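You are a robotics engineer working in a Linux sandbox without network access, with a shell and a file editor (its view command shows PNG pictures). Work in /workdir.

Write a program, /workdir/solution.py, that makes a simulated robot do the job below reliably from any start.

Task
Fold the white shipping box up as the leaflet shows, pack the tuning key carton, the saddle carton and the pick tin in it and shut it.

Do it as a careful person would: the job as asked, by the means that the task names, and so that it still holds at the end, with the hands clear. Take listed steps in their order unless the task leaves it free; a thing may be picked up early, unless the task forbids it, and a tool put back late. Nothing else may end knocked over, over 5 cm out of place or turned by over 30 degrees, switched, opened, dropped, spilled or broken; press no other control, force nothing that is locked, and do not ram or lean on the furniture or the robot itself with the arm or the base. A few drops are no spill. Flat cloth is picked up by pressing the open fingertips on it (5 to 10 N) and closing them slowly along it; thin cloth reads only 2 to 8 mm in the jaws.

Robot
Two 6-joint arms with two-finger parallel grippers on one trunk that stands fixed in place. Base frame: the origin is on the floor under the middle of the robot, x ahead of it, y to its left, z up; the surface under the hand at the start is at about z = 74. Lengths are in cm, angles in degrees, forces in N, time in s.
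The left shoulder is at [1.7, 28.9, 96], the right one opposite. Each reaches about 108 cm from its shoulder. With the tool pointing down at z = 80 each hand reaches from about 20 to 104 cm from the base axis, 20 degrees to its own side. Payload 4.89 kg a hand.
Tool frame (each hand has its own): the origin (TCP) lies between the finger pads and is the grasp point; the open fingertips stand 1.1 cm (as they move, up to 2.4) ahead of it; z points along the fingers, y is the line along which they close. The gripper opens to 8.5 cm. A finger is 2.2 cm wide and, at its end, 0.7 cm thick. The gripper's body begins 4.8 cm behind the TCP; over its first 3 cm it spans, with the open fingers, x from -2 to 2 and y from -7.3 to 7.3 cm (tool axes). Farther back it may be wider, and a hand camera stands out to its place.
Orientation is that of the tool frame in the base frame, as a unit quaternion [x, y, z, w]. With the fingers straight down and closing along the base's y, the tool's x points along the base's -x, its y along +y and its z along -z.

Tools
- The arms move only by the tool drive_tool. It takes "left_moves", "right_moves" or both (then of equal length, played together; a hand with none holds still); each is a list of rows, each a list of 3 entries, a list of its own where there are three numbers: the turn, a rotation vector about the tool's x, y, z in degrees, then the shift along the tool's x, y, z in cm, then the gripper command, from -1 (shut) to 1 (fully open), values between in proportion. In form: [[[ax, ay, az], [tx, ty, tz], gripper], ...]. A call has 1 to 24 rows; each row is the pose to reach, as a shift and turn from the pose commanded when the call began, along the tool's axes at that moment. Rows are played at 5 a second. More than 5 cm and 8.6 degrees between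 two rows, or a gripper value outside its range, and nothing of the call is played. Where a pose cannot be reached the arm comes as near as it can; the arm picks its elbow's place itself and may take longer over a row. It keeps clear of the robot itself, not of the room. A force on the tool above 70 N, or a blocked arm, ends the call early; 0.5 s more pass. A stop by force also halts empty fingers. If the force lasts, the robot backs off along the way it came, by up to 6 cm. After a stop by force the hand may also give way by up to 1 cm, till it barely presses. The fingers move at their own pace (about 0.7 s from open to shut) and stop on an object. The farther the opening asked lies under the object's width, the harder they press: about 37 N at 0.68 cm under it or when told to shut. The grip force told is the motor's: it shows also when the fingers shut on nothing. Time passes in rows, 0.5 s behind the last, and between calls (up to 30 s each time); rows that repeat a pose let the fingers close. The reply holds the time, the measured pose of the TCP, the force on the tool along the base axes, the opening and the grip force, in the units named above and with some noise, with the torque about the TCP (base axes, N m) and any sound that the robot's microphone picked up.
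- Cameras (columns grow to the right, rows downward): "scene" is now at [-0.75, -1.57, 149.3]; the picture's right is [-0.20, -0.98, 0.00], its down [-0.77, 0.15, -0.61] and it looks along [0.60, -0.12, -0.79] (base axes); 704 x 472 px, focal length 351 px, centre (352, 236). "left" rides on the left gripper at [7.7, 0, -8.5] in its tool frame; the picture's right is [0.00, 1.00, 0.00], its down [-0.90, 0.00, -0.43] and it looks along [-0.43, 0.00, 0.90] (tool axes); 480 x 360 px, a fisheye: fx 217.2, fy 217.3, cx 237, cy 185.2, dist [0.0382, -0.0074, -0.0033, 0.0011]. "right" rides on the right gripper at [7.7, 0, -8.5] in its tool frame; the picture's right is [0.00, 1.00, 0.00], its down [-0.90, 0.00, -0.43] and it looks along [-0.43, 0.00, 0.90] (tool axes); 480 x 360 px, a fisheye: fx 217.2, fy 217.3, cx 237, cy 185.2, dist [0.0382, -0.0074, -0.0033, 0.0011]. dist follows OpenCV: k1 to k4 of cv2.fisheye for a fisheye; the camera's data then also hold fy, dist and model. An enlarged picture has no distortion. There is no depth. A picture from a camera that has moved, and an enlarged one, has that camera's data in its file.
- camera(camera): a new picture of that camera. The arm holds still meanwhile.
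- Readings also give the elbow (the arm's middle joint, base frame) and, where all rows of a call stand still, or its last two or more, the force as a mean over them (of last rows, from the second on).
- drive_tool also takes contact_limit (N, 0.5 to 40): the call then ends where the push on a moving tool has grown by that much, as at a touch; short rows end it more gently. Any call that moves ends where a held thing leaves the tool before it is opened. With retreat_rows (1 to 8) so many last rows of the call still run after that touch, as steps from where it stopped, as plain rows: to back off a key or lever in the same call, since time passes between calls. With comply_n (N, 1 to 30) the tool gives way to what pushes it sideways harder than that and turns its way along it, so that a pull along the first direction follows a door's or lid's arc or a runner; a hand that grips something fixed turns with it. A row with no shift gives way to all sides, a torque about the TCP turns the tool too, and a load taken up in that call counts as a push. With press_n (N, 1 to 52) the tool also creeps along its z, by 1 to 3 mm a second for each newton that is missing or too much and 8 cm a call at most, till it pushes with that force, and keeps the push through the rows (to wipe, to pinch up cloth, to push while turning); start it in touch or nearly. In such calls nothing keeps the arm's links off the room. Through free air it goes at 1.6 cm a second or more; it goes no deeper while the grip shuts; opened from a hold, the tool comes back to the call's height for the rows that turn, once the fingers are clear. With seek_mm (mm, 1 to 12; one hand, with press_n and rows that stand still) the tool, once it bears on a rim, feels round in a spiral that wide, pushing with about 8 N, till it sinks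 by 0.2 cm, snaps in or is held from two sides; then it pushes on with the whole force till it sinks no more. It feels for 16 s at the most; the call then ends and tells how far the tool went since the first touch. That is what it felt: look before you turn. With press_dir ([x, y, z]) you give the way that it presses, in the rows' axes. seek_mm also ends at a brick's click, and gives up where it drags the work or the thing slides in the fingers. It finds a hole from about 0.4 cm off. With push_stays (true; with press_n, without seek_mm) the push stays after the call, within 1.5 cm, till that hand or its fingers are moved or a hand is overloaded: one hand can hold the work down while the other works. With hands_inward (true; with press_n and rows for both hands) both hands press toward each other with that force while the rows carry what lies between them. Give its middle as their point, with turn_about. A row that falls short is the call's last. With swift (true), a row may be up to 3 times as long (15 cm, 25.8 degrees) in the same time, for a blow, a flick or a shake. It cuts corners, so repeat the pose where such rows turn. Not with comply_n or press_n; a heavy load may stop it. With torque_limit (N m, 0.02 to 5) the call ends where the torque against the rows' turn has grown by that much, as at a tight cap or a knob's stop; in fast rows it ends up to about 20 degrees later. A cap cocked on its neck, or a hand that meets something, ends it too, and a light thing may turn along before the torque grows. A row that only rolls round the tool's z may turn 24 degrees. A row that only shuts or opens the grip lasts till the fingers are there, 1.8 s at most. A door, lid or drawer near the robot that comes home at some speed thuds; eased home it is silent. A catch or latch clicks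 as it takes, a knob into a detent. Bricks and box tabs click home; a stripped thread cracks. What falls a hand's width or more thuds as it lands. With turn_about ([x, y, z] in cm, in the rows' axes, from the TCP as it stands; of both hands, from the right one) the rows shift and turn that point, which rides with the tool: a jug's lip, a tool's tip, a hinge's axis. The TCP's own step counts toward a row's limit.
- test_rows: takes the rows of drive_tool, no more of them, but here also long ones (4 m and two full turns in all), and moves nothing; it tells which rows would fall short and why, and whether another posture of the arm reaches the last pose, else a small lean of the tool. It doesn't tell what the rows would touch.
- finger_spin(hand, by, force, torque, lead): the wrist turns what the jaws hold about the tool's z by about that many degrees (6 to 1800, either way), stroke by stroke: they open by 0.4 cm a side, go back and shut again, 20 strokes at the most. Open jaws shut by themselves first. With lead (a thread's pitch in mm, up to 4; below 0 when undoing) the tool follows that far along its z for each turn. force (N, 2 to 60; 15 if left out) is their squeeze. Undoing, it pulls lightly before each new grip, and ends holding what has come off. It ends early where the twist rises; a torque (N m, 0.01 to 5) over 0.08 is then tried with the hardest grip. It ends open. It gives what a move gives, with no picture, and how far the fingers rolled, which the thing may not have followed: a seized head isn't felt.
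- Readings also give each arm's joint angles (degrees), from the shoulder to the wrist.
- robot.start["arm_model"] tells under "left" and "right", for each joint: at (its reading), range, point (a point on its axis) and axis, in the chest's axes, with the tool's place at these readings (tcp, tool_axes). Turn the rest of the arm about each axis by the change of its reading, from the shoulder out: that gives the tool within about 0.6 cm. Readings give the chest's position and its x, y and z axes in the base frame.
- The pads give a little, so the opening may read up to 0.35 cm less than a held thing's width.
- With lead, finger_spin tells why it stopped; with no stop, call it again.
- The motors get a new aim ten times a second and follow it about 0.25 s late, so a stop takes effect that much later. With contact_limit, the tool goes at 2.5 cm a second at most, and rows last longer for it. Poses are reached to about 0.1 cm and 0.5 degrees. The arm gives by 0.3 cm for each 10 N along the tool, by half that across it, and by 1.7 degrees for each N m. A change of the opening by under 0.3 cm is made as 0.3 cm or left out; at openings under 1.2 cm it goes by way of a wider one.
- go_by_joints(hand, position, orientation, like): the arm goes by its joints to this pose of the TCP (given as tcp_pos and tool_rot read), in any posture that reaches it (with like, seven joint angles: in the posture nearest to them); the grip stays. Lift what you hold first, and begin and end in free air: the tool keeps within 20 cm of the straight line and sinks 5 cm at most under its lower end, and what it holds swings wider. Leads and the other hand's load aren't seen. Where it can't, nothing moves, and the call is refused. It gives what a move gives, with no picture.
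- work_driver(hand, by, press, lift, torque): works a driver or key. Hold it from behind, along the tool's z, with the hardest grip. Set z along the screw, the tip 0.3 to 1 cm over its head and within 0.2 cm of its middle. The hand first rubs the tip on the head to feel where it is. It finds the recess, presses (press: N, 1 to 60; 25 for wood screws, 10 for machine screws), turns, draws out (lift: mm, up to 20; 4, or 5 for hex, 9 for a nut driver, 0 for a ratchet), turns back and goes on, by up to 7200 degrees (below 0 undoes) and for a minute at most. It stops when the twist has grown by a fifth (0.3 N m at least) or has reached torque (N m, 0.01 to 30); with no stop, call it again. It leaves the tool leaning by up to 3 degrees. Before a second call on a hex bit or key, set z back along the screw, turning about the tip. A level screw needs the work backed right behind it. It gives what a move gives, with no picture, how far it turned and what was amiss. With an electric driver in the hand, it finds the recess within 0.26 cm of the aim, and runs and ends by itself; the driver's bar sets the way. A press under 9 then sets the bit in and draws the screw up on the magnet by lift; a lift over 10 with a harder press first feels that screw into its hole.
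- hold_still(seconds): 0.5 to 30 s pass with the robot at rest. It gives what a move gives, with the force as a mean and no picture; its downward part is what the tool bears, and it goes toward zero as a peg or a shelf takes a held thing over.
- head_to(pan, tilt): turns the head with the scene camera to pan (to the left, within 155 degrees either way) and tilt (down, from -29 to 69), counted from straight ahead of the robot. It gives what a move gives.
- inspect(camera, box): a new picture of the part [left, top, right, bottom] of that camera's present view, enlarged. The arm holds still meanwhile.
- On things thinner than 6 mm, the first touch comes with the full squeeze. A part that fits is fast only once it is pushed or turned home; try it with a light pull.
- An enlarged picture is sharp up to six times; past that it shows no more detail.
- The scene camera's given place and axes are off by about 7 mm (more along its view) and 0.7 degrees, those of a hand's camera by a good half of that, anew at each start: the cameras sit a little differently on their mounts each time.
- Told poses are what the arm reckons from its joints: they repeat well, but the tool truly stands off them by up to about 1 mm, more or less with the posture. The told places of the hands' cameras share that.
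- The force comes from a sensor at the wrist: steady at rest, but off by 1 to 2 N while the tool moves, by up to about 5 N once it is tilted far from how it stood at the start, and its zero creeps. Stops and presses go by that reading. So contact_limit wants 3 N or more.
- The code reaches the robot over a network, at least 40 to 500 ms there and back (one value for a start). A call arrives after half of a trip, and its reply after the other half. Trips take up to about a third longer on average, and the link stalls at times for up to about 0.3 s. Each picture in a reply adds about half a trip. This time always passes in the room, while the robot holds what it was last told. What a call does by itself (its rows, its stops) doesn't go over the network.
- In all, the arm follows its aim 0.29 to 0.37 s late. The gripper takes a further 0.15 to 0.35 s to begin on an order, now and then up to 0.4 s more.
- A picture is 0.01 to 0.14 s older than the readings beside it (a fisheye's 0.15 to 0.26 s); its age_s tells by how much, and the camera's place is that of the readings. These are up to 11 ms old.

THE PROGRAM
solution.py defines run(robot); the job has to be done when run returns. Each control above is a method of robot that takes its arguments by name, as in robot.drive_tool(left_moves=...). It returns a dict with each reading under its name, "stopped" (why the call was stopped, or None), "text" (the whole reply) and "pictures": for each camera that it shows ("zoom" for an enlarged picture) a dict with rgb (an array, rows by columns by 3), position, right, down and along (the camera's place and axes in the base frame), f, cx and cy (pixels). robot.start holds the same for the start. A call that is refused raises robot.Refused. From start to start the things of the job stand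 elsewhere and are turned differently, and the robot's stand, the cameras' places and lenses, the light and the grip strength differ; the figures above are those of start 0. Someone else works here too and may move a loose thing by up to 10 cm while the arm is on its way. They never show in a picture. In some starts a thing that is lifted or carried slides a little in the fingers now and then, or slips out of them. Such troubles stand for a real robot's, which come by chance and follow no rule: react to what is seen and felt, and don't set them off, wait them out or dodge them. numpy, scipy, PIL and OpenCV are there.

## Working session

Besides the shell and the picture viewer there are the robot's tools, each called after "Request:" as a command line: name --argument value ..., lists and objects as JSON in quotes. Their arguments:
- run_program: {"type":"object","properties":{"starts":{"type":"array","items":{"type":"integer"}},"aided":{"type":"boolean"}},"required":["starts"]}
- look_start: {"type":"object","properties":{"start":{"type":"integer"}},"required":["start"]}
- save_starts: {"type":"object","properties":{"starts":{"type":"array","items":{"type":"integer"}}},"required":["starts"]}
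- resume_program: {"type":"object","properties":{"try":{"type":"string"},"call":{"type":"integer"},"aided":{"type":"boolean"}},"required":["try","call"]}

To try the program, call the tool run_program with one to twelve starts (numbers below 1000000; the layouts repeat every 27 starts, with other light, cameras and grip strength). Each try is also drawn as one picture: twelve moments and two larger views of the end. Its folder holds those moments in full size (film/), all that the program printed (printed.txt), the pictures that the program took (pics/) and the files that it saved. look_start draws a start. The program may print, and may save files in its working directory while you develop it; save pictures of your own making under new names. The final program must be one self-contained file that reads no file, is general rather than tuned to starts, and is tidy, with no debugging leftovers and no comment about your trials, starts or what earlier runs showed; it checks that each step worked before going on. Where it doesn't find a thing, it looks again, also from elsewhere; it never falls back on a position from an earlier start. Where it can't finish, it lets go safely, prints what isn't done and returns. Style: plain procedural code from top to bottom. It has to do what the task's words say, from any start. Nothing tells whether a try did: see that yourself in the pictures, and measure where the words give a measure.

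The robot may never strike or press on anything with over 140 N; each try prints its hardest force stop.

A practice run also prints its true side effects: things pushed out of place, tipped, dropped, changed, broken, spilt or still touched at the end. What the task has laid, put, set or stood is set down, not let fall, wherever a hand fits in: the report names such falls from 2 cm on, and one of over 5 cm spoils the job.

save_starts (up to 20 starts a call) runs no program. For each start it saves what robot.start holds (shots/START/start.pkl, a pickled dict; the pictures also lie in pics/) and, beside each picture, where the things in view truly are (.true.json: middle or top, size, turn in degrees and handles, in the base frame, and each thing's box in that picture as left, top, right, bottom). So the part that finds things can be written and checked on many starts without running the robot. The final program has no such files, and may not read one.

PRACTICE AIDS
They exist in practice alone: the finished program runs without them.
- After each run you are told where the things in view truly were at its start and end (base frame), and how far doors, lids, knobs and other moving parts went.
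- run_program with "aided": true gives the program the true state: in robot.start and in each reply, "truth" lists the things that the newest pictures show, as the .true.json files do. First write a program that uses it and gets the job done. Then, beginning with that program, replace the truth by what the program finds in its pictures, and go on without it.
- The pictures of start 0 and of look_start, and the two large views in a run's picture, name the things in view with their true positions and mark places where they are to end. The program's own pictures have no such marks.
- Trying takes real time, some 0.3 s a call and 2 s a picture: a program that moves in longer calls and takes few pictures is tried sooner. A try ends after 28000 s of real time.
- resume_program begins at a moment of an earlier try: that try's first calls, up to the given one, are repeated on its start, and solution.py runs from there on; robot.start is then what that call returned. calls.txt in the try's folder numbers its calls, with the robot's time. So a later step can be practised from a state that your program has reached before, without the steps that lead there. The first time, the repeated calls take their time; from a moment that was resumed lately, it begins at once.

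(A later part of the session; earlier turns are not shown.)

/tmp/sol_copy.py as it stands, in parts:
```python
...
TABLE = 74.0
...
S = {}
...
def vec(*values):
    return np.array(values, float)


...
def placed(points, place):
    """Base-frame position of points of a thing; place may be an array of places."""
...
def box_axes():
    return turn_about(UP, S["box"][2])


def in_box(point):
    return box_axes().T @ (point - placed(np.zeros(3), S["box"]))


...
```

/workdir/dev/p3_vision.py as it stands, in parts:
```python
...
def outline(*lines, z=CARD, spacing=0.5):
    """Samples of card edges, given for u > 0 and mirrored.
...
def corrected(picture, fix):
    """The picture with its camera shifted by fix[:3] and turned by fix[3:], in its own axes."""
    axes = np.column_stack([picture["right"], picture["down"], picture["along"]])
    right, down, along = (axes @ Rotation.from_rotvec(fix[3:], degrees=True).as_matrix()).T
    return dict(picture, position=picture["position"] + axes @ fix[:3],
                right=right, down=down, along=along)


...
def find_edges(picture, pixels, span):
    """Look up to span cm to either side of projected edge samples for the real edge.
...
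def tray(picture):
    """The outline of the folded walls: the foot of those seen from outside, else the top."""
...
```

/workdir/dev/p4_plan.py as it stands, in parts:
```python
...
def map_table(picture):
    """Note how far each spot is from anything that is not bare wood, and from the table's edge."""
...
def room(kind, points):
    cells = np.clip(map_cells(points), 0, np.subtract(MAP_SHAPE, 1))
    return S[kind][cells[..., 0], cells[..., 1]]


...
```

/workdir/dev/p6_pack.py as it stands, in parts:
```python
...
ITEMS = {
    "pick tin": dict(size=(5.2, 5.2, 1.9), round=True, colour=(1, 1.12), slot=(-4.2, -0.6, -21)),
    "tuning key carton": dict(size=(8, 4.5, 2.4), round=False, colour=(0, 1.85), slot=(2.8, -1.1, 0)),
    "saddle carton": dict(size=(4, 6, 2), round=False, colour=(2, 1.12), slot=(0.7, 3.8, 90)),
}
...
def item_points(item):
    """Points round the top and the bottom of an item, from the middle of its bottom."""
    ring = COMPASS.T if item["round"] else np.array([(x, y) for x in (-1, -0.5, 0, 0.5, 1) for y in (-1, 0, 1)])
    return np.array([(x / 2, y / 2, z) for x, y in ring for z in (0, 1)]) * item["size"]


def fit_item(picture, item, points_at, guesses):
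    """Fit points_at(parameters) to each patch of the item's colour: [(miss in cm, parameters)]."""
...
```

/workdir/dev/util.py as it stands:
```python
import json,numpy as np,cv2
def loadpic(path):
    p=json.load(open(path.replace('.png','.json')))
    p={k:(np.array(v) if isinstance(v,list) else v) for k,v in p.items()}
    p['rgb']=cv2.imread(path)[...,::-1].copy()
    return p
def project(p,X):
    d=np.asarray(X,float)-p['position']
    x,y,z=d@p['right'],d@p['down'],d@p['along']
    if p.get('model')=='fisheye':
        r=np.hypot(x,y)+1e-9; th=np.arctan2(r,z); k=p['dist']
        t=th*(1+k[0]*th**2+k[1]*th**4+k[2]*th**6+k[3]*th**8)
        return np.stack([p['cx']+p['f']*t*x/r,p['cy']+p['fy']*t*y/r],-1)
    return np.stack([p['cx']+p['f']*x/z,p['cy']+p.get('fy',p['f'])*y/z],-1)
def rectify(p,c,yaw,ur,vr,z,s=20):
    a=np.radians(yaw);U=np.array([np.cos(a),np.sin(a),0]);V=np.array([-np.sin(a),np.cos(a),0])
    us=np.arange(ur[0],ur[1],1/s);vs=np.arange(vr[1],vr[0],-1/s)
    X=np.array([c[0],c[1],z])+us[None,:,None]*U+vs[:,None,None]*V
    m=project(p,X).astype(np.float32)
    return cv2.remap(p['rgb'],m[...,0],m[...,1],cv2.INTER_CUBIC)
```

View /tmp/b.png

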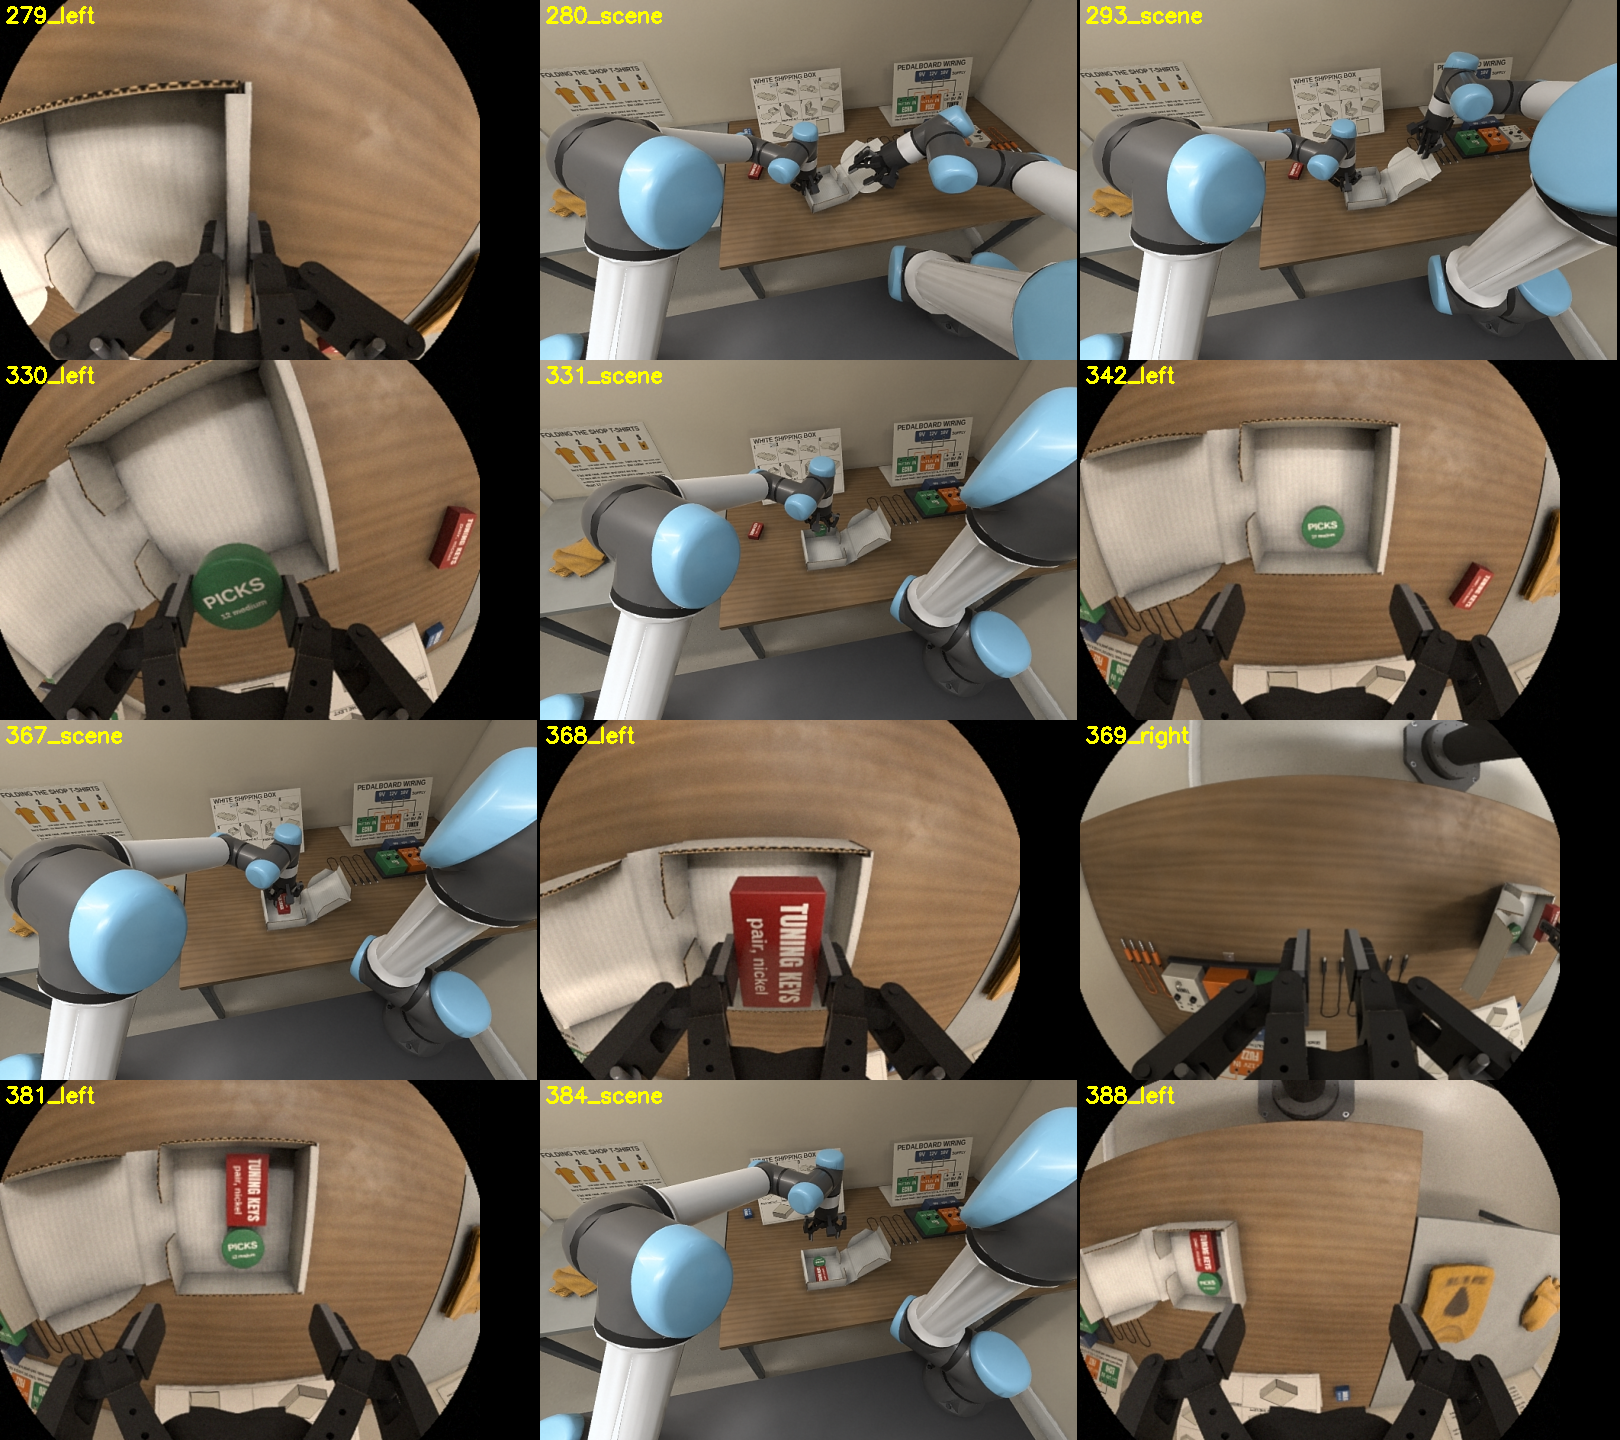

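View /tmp/a.png

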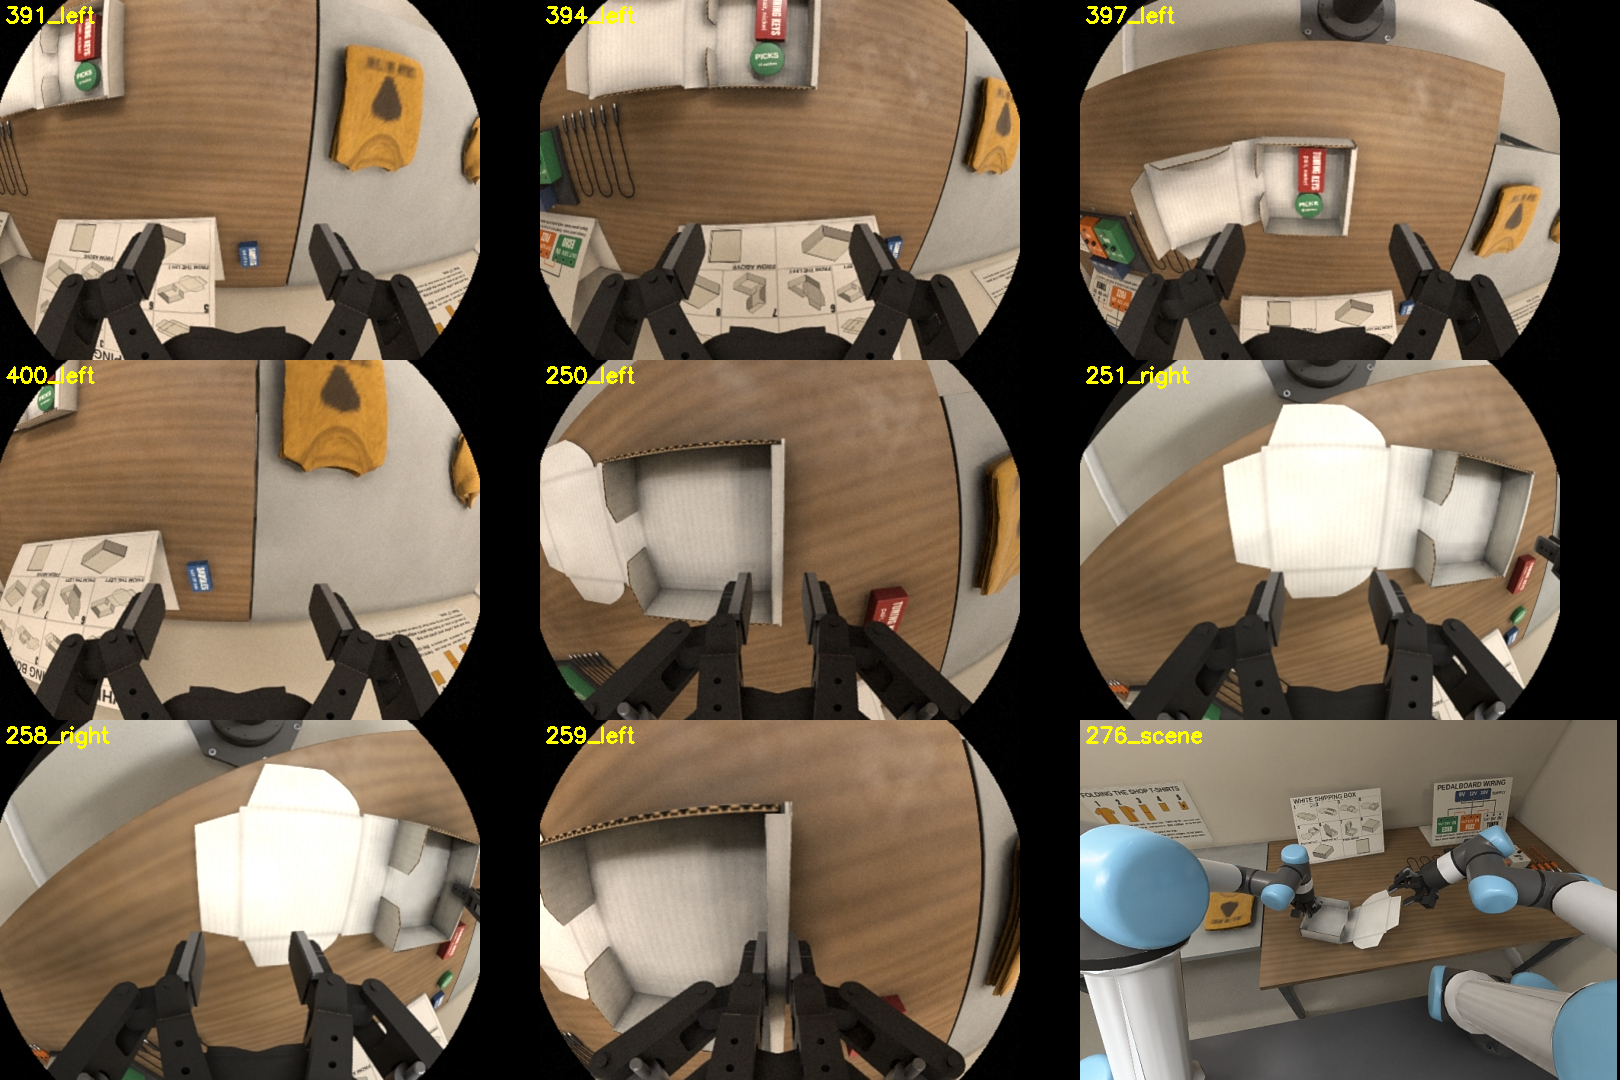

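```bash
cd /workdir && cat > /tmp/off.py <<'EOF'
import sys;sys.path.insert(0,'/workdir/dev')
import util,glob,numpy as np,cv2
src=''.join(open(f'/workdir/dev/{p}.py').read() for p in 'p1_base p2_move p3_vision p4_plan p5_fold p6_pack p7_run'.split())
exec(compile(src,'sol','exec'),globals())
np.set_printoptions(precision=2,suppress=True,linewidth=200)
FIX={'038_start20':dict(left=[0.01,-0.07,0.19,0.19,0.08,-0.18],right=[-0.57,0.06,0.33,-0.04,-0.12,0.11],scene=[-0.01,0.24,-0.45,-0.3,0.12,0.17]),
'038_start1':dict(left=[0.45,-0.48,-0.2,0.05,0.17,0.36],right=[0.03,0.24,0.3,-0.02,0.27,0.06],scene=[-0.51,0.33,-0.18,-0.35,-0.17,0.48])}
def fixof(run):
    if run in FIX: return FIX[run]
    import re
    l=[l for l in open(f'/workdir/runs/{run}/printed.txt') if 'calibrated' in l][-1]
    g=[np.array(x.split(),float) for x in re.findall(r'\[([-\d\. e]+)\]',l)]
    return dict(zip(('left','right','scene'),[x for x in g if len(x)==6]))
def pic(run,n,fix=None):
    f=glob.glob(f'/workdir/runs/{run}/pics/{n:03d}_*.png')[0];cam=f[:-4].split('_')[-1]
    p=util.loadpic(f);p['camera']=cam;p['rgb']=p['rgb'].astype(np.float32)+1
    return corrected(p,np.array((fix or fixof(run))[cam]))
def draw(p,pts,s=2,col=(0,255,0)):
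    im=cv2.resize(np.clip(p['rgb'],0,255).astype(np.uint8)[...,::-1],None,fx=s,fy=s,interpolation=cv2.INTER_CUBIC).copy()
    for x,y in (project(p,pts)+.5)*s: cv2.circle(im,(int(x),int(y)),1,col,-1)
    return im
EOF
cat > /tmp/t3.py <<'EOF'
exec(open('/tmp/off.py').read())
r='038_start20'
S['box']=vec(64.38,-13.25,82.79);map_table(pic(r,41))
print(room('on table',vec(96,12.9,0)),room('clear',vec(96,12.9,0)))
for n in (384,388,391,397,400):
    p=pic(r,n);item=ITEMS['saddle carton'];pts=item_points(item)
    middle = p["position"] + p["along"] * (TABLE - p["position"][2]) / p["along"][2]
    print(n,[(round(m,2),q) for m,q in fit_item(p,item,lambda pl:placed(pts,pl),[vec(*middle[:2],y) for y in (0,60,120)])][:3])
cv2.imwrite('/tmp/b.png',cv2.resize(np.hstack([np.clip(S['on table']*20,0,255),np.clip(S['clear']*20,0,255)]).astype(np.uint8),None,fx=2,fy=2))
S['box']=vec(53.90,-16.90,178.0)
ims=[]
for n in (342,381,330,368):
    p=pic(r,n);ims.append(draw(p,placed(tray(p)[:,0],S['box']),2)[:560,:800])
cv2.imwrite('/tmp/a.png',np.vstack([np.hstack(ims[:2]),np.hstack(ims[2:])]))
EOF
python3 /tmp/t3.py
```

```text
10.0 0.0
384 [(np.float64(0.47), array([ 135.52, -107.25,   62.65])), (np.float64(0.47), array([ 135.52, -107.25,   62.65])), (np.float64(0.57), array([ 135.6 , -115.16,   59.76]))]
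388 [(np.float64(0.99), array([95.58, 12.29, 90.7 ])), (np.float64(0.99), array([95.58, 12.29, 90.7 ])), (np.float64(1.38), array([95.61, 12.31,  2.6 ]))]
391 [(np.float64(0.45), array([96.06, 12.65, 94.39])), (np.float64(0.45), array([96.06, 12.65, 94.4 ])), (np.float64(0.79), array([96.02, 12.65,  6.86]))]
397 [(np.float64(0.57), array([ 87.21, -84.23,  25.01])), (np.float64(0.57), array([ 87.21, -84.23,  25.01])), (np.float64(0.83), array([ 95.55,  12.62, 100.16]))]
400 [(np.float64(0.32), array([96.15, 12.69, 96.84])), (np.float64(0.32), array([96.15, 12.69, 96.84])), (np.float64(0.65), array([96.1 , 12.67,  0.53]))]
```

View /tmp/a.png

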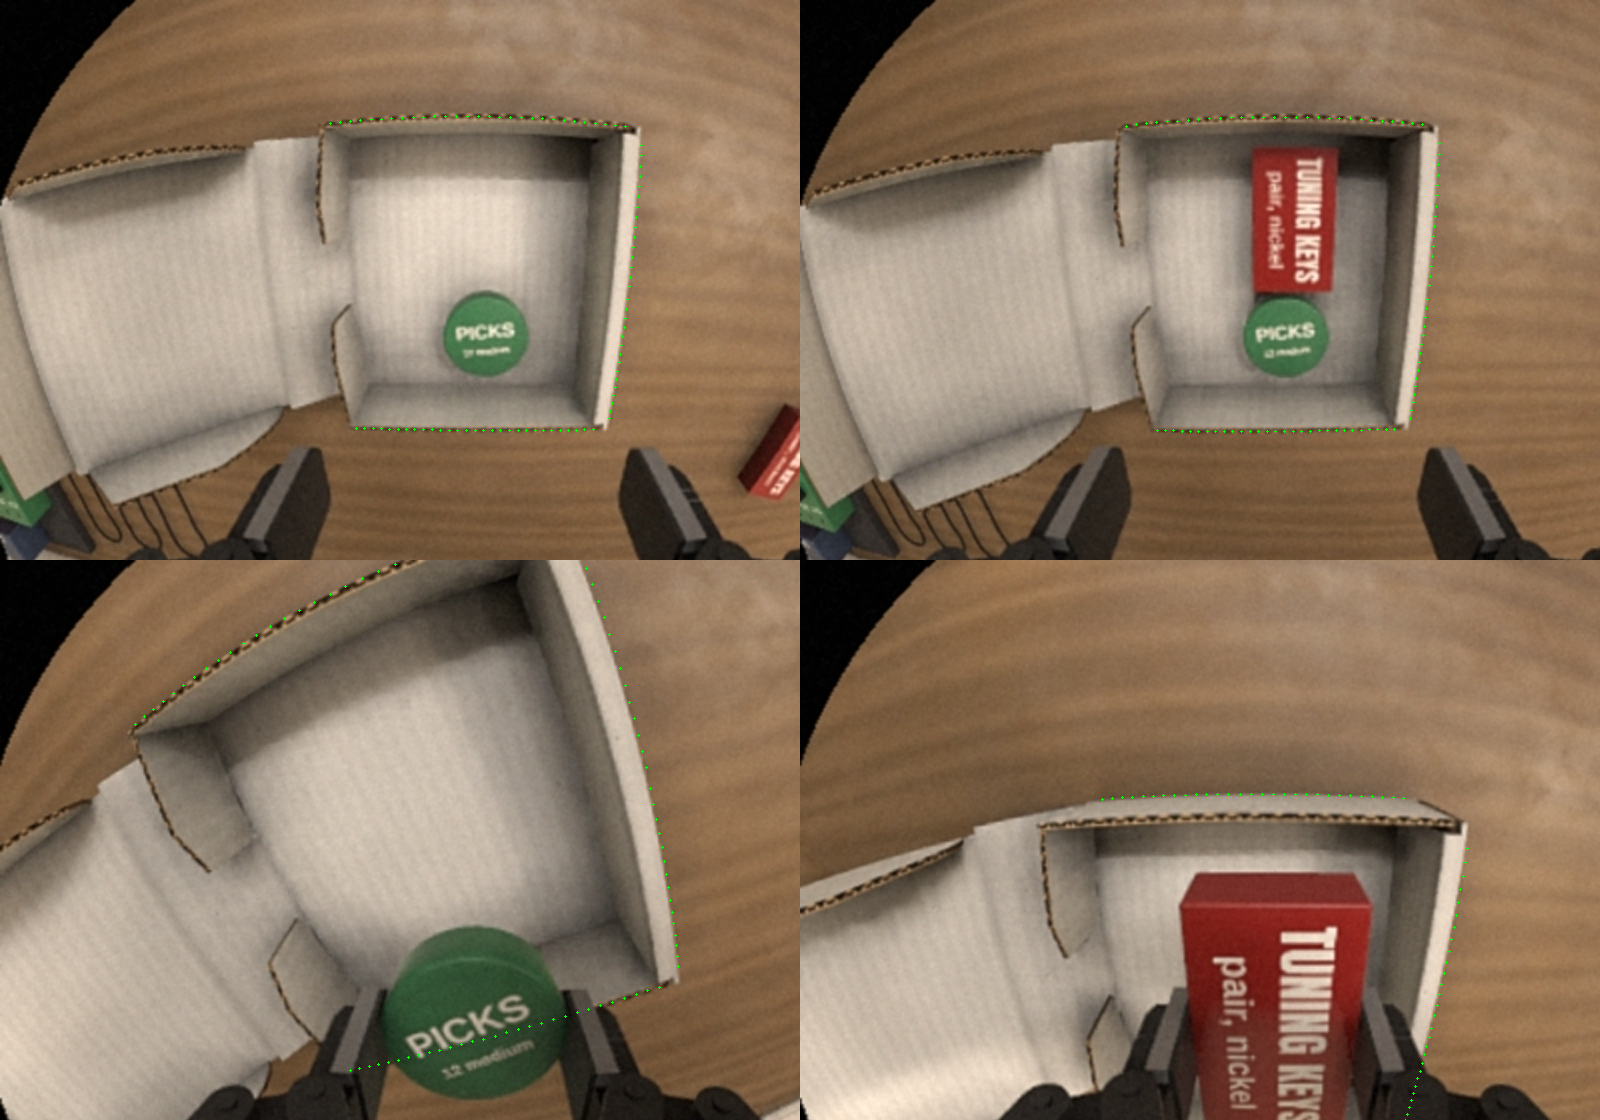

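```bash
cd /workdir && cat > /tmp/t4.py <<'EOF'
exec(open('/tmp/off.py').read())
def stats(r,n,box,u=8.0,v=7.8):
    p=pic(r,n);S['box']=box
    camera = in_box(p["position"])
    out=[]
    for nm,top,foot in (('+u',[(u,-7.3),(u,7.3)],8.3),('front',[(0,-v),(7.8,-v)],None)):
        w=outline(top,z=5.45 if foot else 5.6)
        outside=((camera-w[:,0])*(w[:,2]-w[:,0])).sum(1)>0
        w[outside,:,2]=0.05
        if foot: w[outside,:,0]+=np.sign(w[outside,:,0])*(foot-u)
        for part,lab in ((w[:len(w)//2],nm),(w[len(w)//2:],'m'+nm)):
            px=project(p,placed(part,box));f,q,nr=find_edges(p,px,0.8)
            d=((q-px[f,0])*nr).sum(1)
            out.append(f"{lab}{'(foot)' if part[0,0,2]<1 else ''} {f.sum()}/{len(f)} {np.median(d) if len(d) else 0:+.2f}")
    print(r,n,p['camera'],camera.round(0),' | '.join(out))
for n in (250,251,258,259): stats('038_start20',n,vec(49.40,-5.60,157.0))
for n in (279,280): stats('038_start20',n,vec(54.0,-16.8,192.0))
for n in (292,293,330,331,342,344,366,367,368,381,384,388,397): stats('038_start20',n,vec(53.90,-16.90,178.0))
for n in (253,254,261,262): stats('038_start1',n,vec(56.8,-14.8,156.0))
ims=[]
for n in (384,388,391,400):
    p=pic('038_start20',n);c=project(p,vec(96,12.9,75)).astype(int)
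    rgb = cv2.GaussianBlur(p["rgb"], (0, 0), 0.6);m=rgb[...,2]>1.12*rgb[...,:2].max(2)+4
    sl=np.s_[c[1]-25:c[1]+25,c[0]-25:c[0]+25]
    ims.append(np.vstack([p['rgb'][sl][...,::-1],np.repeat(m[sl][...,None],3,2)*255]))
cv2.imwrite('/tmp/a.png',cv2.resize(np.hstack(ims).astype(np.uint8),None,fx=6,fy=6,interpolation=0))
EOF
python3 /tmp/t4.py
```

```text
038_start20 250 left [ 7. -7. 21.] +u 12/29 -0.46 | m+u 21/29 +0.09 | front 15/15 +0.03 | mfront 15/15 -0.05
038_start20 251 right [ 8. 23. 24.] +u 13/29 -0.67 | m+u 25/29 -0.02 | front 15/15 +0.01 | mfront 15/15 -0.04
038_start20 258 right [ 8. 26. 22.] +u 20/29 -0.61 | m+u 21/29 +0.03 | front 0/15 +0.00 | mfront 1/15 +1.12
038_start20 259 left [  8. -11.  13.] +u 8/29 -0.41 | m+u 5/29 +0.06 | front(foot) 0/15 +0.00 | mfront(foot) 0/15 +0.00
038_start20 279 left [ 8. -7. 13.] +u 13/29 +0.09 | m+u 3/29 +0.29 | front 11/15 -0.07 | mfront 12/15 -0.13
038_start20 280 scene [ 51. -27.  76.] +u(foot) 29/29 -0.19 | m+u 14/29 +0.09 | front(foot) 15/15 -0.18 | mfront(foot) 6/15 -0.60
038_start20 292 left [ 8. -7. 13.] +u(foot) 20/29 -0.05 | m+u 3/29 +0.17 | front 11/15 -0.12 | mfront 11/15 -0.04
038_start20 293 scene [ 55. -14.  76.] +u(foot) 29/29 -0.19 | m+u 18/29 +0.12 | front(foot) 15/15 -0.42 | mfront(foot) 7/15 -0.06
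038_start20 330 left [ 4. -4. 18.] +u 20/29 +0.10 | m+u 6/29 +0.16 | front 13/15 -0.11 | mfront 15/15 -0.08
038_start20 331 scene [ 55. -14.  76.] +u(foot) 29/29 -0.18 | m+u 8/29 -0.05 | front(foot) 15/15 -0.40 | mfront(foot) 15/15 -0.34
038_start20 342 left [ 5.  0. 26.] +u 15/29 +0.22 | m+u 29/29 +0.09 | front 15/15 -0.12 | mfront 15/15 -0.10
038_start20 344 left [ 5.  0. 26.] +u 16/29 +0.22 | m+u 29/29 +0.09 | front 15/15 -0.12 | mfront 15/15 -0.10
038_start20 366 left [11. -1. 20.] +u(foot) 29/29 -0.04 | m+u 21/29 +0.03 | front 15/15 -0.11 | mfront 5/15 -0.11
038_start20 367 scene [ 55. -14.  76.] +u(foot) 29/29 -0.19 | m+u 0/29 +0.00 | front(foot) 15/15 -0.36 | mfront(foot) 15/15 -0.28
038_start20 368 left [11. -1. 20.] +u(foot) 29/29 -0.04 | m+u 21/29 +0.03 | front 15/15 -0.11 | mfront 4/15 -0.10
038_start20 381 left [ 6.  0. 26.] +u 8/29 +0.21 | m+u 29/29 +0.08 | front 15/15 -0.13 | mfront 15/15 -0.09
038_start20 384 scene [ 55. -14.  76.] +u(foot) 29/29 -0.20 | m+u 29/29 +0.09 | front(foot) 15/15 -0.40 | mfront(foot) 15/15 -0.36
038_start20 388 left [ 17. -21.  36.] +u(foot) 29/29 -0.04 | m+u 21/29 +0.13 | front(foot) 15/15 -0.28 | mfront(foot) 15/15 -0.23
038_start20 397 left [16. -1. 36.] +u(foot) 29/29 -0.03 | m+u 29/29 +0.13 | front 15/15 -0.15 | mfront 15/15 -0.10
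038_start1 253 left [ 8. -8. 21.] +u(foot) 6/29 -0.74 | m+u 21/29 -0.08 | front(foot) 15/15 +0.07 | mfront(foot) 15/15 +0.13
038_start1 254 right [ 7. 23. 24.] +u 8/29 -0.56 | m+u 26/29 -0.09 | front 15/15 +0.06 | mfront 15/15 +0.13
038_start1 261 right [ 7. 25. 22.] +u 11/29 +0.11 | m+u 21/29 -0.07 | front 0/15 +0.00 | mfront 1/15 +0.76
038_start1 262 left [  9. -12.  13.] +u(foot) 29/29 +0.02 | m+u 3/29 -0.16 | front(foot) 0/15 +0.00 | mfront(foot) 0/15 +0.00
```

View /tmp/a.png

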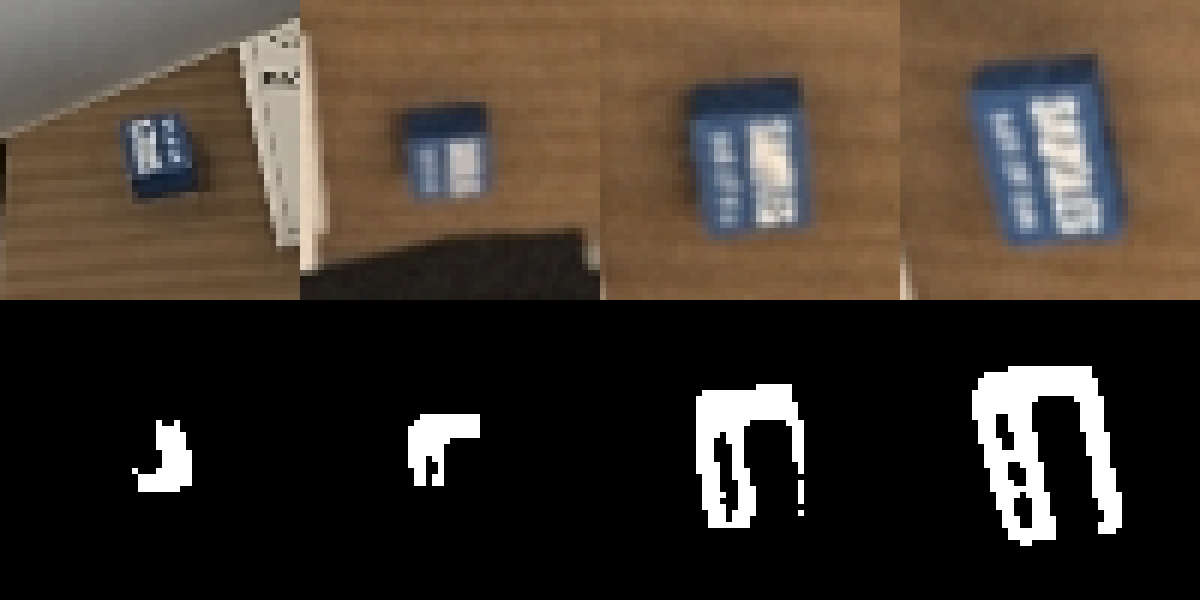

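```bash
cd /workdir && python3 - <<'EOF'
import json,numpy as np,glob
t=json.load(open('shots/20/pics/000_scene.true.json'))
t=t if isinstance(t,list) else t.get('things',t)
for x in t: print({k:v for k,v in x.items() if k in('name','centre','size','yaw')})
for s in range(27):
    T={}
    for f in glob.glob(f'shots/{s}/pics/*.true.json'):
        t=json.load(open(f));t=t if isinstance(t,list) else t.get('things',t)
        T.update({x['name']:x for x in t})
    L=[x for n,x in T.items() if 'leaflet' in n.lower() and 'centre' in x]
    L=sorted(L,key=lambda x:abs(x['centre'][1]+15))[:1]
    out=[]
    for n in ('pick tin','tuning key carton','saddle carton'):
        if n in T:
            c=T[n]['centre'];r=np.hypot(c[0],c[1]-44.7)
            out.append(f"{n[:4]} ({c[0]:.0f},{c[1]:.0f},{T[n]['yaw']:.0f}) r={r:.0f}{'*' if r>95 else ''}")
    print(s,[(x['centre'][:2],x['yaw']) for x in L],' '.join(out))
EOF
```

```text
{'name': 'white shipping box', 'centre': [64.4, -13.1, 74.1], 'size': [16.3, 15.3, 0.3], 'yaw': 83.0}
{'name': 'tuning key carton', 'centre': [69.1, 9.5, 75.2], 'size': [8.0, 4.5, 2.4], 'yaw': -20.0}
{'name': 'white shipping box inside', 'size': [13.6, 11.6], 'yaw': 83.0}
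{'name': 'saddle carton', 'centre': [96.0, 12.9, 75.0], 'size': [6.0, 4.0, 2.0], 'yaw': 6.0}
{'name': 'pick tin', 'centre': [86.0, 13.1, 74.9], 'size': [5.2, 5.2, 1.9], 'yaw': 116.0}
{'name': 'white shipping box left side', 'centre': [63.1, -23.9, 74.1]}
{'name': 'white shipping box left back ear', 'centre': [52.9, -22.6, 74.1]}
{'name': 'folded yellow t-shirt', 'centre': [65.2, 35.5, 77.1], 'size': [18.9, 22.9, 2.1], 'yaw': -89.0}
{'name': 'white shipping box back wall', 'centre': [54.2, -11.9, 74.1]}
{'name': 'folded yellow t-shirt', 'centre': [65.5, 35.9, 75.0], 'size': [18.9, 22.9, 2.1], 'yaw': -91.0}
{'name': 'white shipping box left front ear', 'centre': [73.2, -25.1, 74.1]}
{'name': 'white shipping box left lid wing', 'centre': [42.9, -20.3, 74.1]}
{'name': 'white shipping box front wall', 'centre': [74.6, -14.4, 74.1]}
{'name': 'white shipping box lid', 'centre': [44.4, -10.7, 74.1]}
{'name': 'white shipping box wall top', 'centre': [77.6, -14.8, 74.1]}
{'name': 'black power plug', 'centre': [64.4, -45.8, 74.6], 'size': [1.2, 1.2, 4.8], 'yaw': -90.0}
0 [] pick (78,16,-131) r=83 tuni (64,5,-39) r=76 sadd (49,4,115) r=64
1 [] pick (79,16,-1) r=84 tuni (43,4,114) r=59 sadd (67,17,165) r=73
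2 [] pick (78,12,86) r=85 tuni (51,12,18) r=61 sadd (84,1,84) r=95
3 [] pick (92,8,133) r=99* tuni (62,7,110) r=73 sadd (82,15,3) r=88
4 [] pick (74,11,-135) r=81 tuni (54,12,115) r=64 sadd (65,10,-106) r=74
5 [] pick (76,27,-115) r=78 tuni (62,20,5) r=66 sadd (78,17,-30) r=82
6 [] pick (83,3,80) r=93 tuni (62,9,98) r=72 sadd (70,9,173) r=79
7 [] pick (73,-1,91) r=86 tuni (49,-1,-155) r=67 sadd (63,2,-17) r=76
8 [] pick (92,-2,-28) r=103* tuni (50,-2,162) r=69 sadd (67,-1,-142) r=81
9 [] pick (89,0,179) r=99* tuni (64,5,-51) r=75 sadd (75,7,55) r=84
10 [([87.6, -19.4], -96.0)] pick (69,6,-94) r=79 tuni (89,13,93) r=94 sadd (59,17,164) r=65
11 [] pick (69,0,97) r=82 tuni (43,-6,-64) r=67 sadd (78,-6,-2) r=93
12 [] pick (75,6,-124) r=85 tuni (50,4,-148) r=64 sadd (60,4,53) r=73
13 [([88.2, -21.6], -95.0)] pick (80,12,-26) r=87 tuni (55,16,-9) r=62 sadd (69,18,157) r=74
14 [] pick (82,16,103) r=86 tuni (58,14,46) r=65 sadd (93,16,-165) r=98*
15 [] pick (94,15,73) r=98* tuni (68,16,166) r=74 sadd (85,12,-126) r=91
16 [] pick (76,9,102) r=84 tuni (54,9,-51) r=65 sadd (93,11,166) r=99*
17 [([86.8, -26.2], -99.0)] pick (75,10,-127) r=82 tuni (61,12,-171) r=69 sadd (89,10,-143) r=96*
18 [] pick (68,5,166) r=79 tuni (46,8,-152) r=58 sadd (56,8,-47) r=67
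19 [([87.9, -18.7], -90.0)] pick (55,16,-12) r=62 tuni (75,22,-102) r=78 sadd (44,10,65) r=56
20 [] pick (86,13,116) r=92 tuni (69,10,-20) r=78 sadd (96,13,6) r=101*
21 [] pick (96,14,67) r=100* tuni (69,22,-164) r=73 sadd (82,23,-125) r=84
22 [([87.4, -26.7], -95.0)] pick (79,7,106) r=88 tuni (41,12,-39) r=53 sadd (66,9,69) r=75
23 [] pick (81,1,-91) r=92 tuni (53,2,-160) r=68 sadd (90,-3,-97) r=102*
24 [] pick (89,18,92) r=93 tuni (71,22,134) r=75 sadd (55,23,-41) r=59
25 [] pick (79,20,148) r=83 tuni (61,19,23) r=66 sadd (90,22,-128) r=93
26 [] pick (84,6,-150) r=92 tuni (57,6,105) r=69 sadd (83,-3,-56) r=95*
```

```bash
cd /workdir && python3 - <<'EOF'
import sys;sys.path.insert(0,'dev')
import util,json,numpy as np,glob,cv2
ims=[]
for s in (3,8,9,14,15,16,17,20,21,23,26,24,25,10,2,11):
    p=util.loadpic(f'shots/{s}/pics/000_scene.png')
    T={}
    for f in glob.glob(f'shots/{s}/pics/*.true.json'):
        t=json.load(open(f));t=t if isinstance(t,list) else t.get('things',t)
        T.update({x['name']:x for x in t})
    far=max((T[n] for n in ('pick tin','tuning key carton','saddle carton')),key=lambda x:np.hypot(x['centre'][0],x['centre'][1]-44.7))
    c=far['centre']
    im=util.rectify(p,c,-90,(-20,20),(-22,18),74,9)[...,::-1].copy()
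    for k in (-10,-5,5,10): cv2.line(im,(180+9*k,0),(180+9*k,360),(0,255,255),1)
    cv2.circle(im,(180,162),3,(0,0,255),-1)
    cv2.putText(im,f"{s} {far['name'][:4]} {c[0]:.0f},{c[1]:.0f}",(5,350),0,.7,(0,255,0),2);ims.append(im)
cv2.imwrite('/tmp/a.png',np.vstack([np.hstack(ims[i:i+4]) for i in range(0,16,4)]))
EOF
```

```text
(no output)
```

View /tmp/a.png

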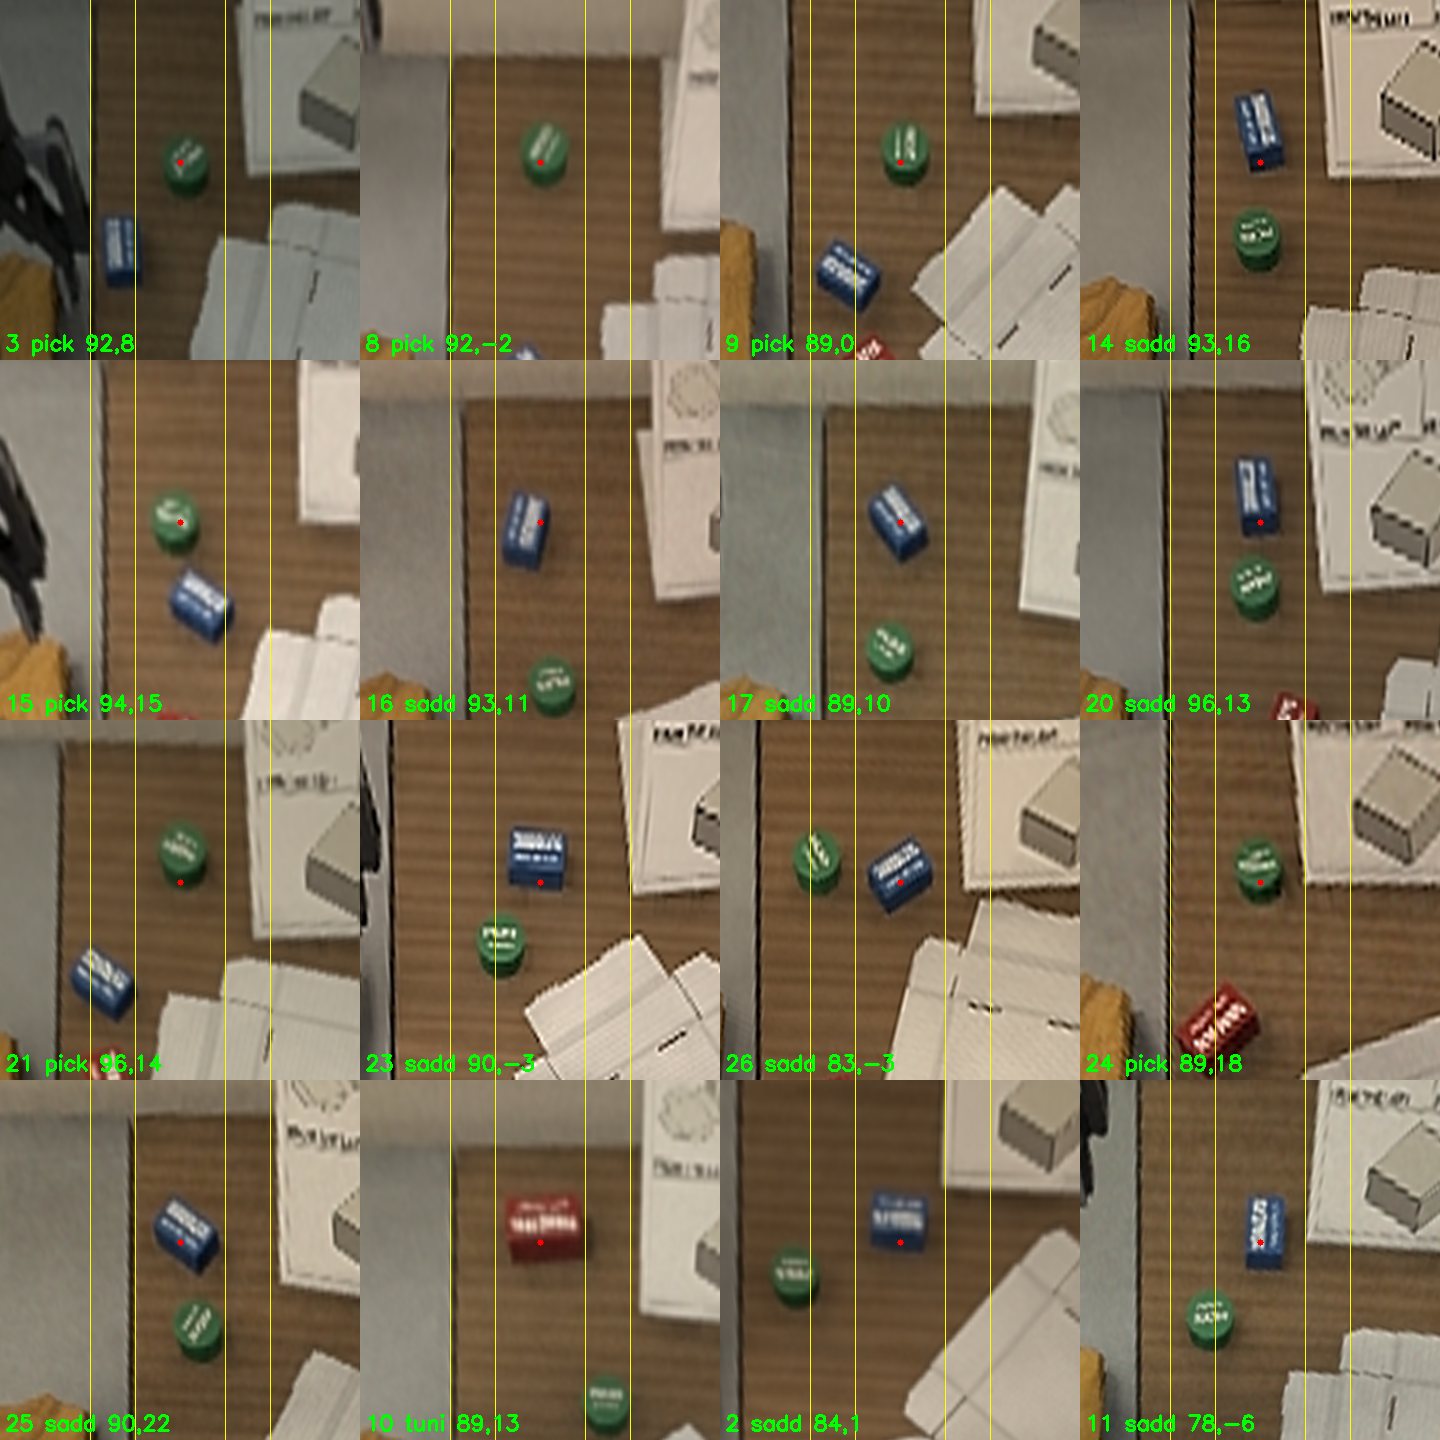

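```bash
cd /workdir && ls runs/038_start1/pics | tail -14 | tr '\n' ' '; tail -12 runs/038_start1/calls.txt | cut -c1-200; cat > /tmp/t4.py <<'EOF'
exec(open('/tmp/off.py').read())
r='038_start1';ims=[]
p=pic(r,282);print(p['position'])
from scipy.spatial.transform import Rotation
for n in (282,283,285):
    p=pic(r,n)
    if n==282:
        # box from the gripper pose
        import math
        yaw=192;c=p['position'];S['box']=vec(0,0,yaw);S['box'][:2]=(c-box_axes()@vec(7.7,-7.32,0))[:2];print(S['box'])
    im=draw(p,placed(tray(p)[:,0],S['box']),2 if n!=283 else 4)
    if n==283:
        x,y=(project(p,placed(np.zeros(3),S['box']))*4).astype(int);im=im[y-360:y+360,x-400:x+400]
    ims.append(im[:720,:800])
cv2.imwrite('/tmp/a.png',np.hstack(ims))
EOF
python3 /tmp/t4.py
```

```text
262_left.json 262_left.png 279_scene.json 279_scene.png 282_left.json 282_left.png 283_scene.json 283_scene.png 284_left.json 284_left.png 285_right.json 285_right.png 286_scene.json 286_scene.png 247 443.1 s drive_tool
248 444.2 s hold_still
249 444.4 s camera
250 444.6 s camera
251 445.2 s camera
252 445.4 s camera
253 445.6 s camera
254 448.0 s drive_tool
255 449.4 s drive_tool
256 451.0 s drive_tool
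257 452.8 s drive_tool
258 454.2 s drive_tool
[ 44.14 -11.11  87.45]
[ 53.19 -16.67 192.  ]
```

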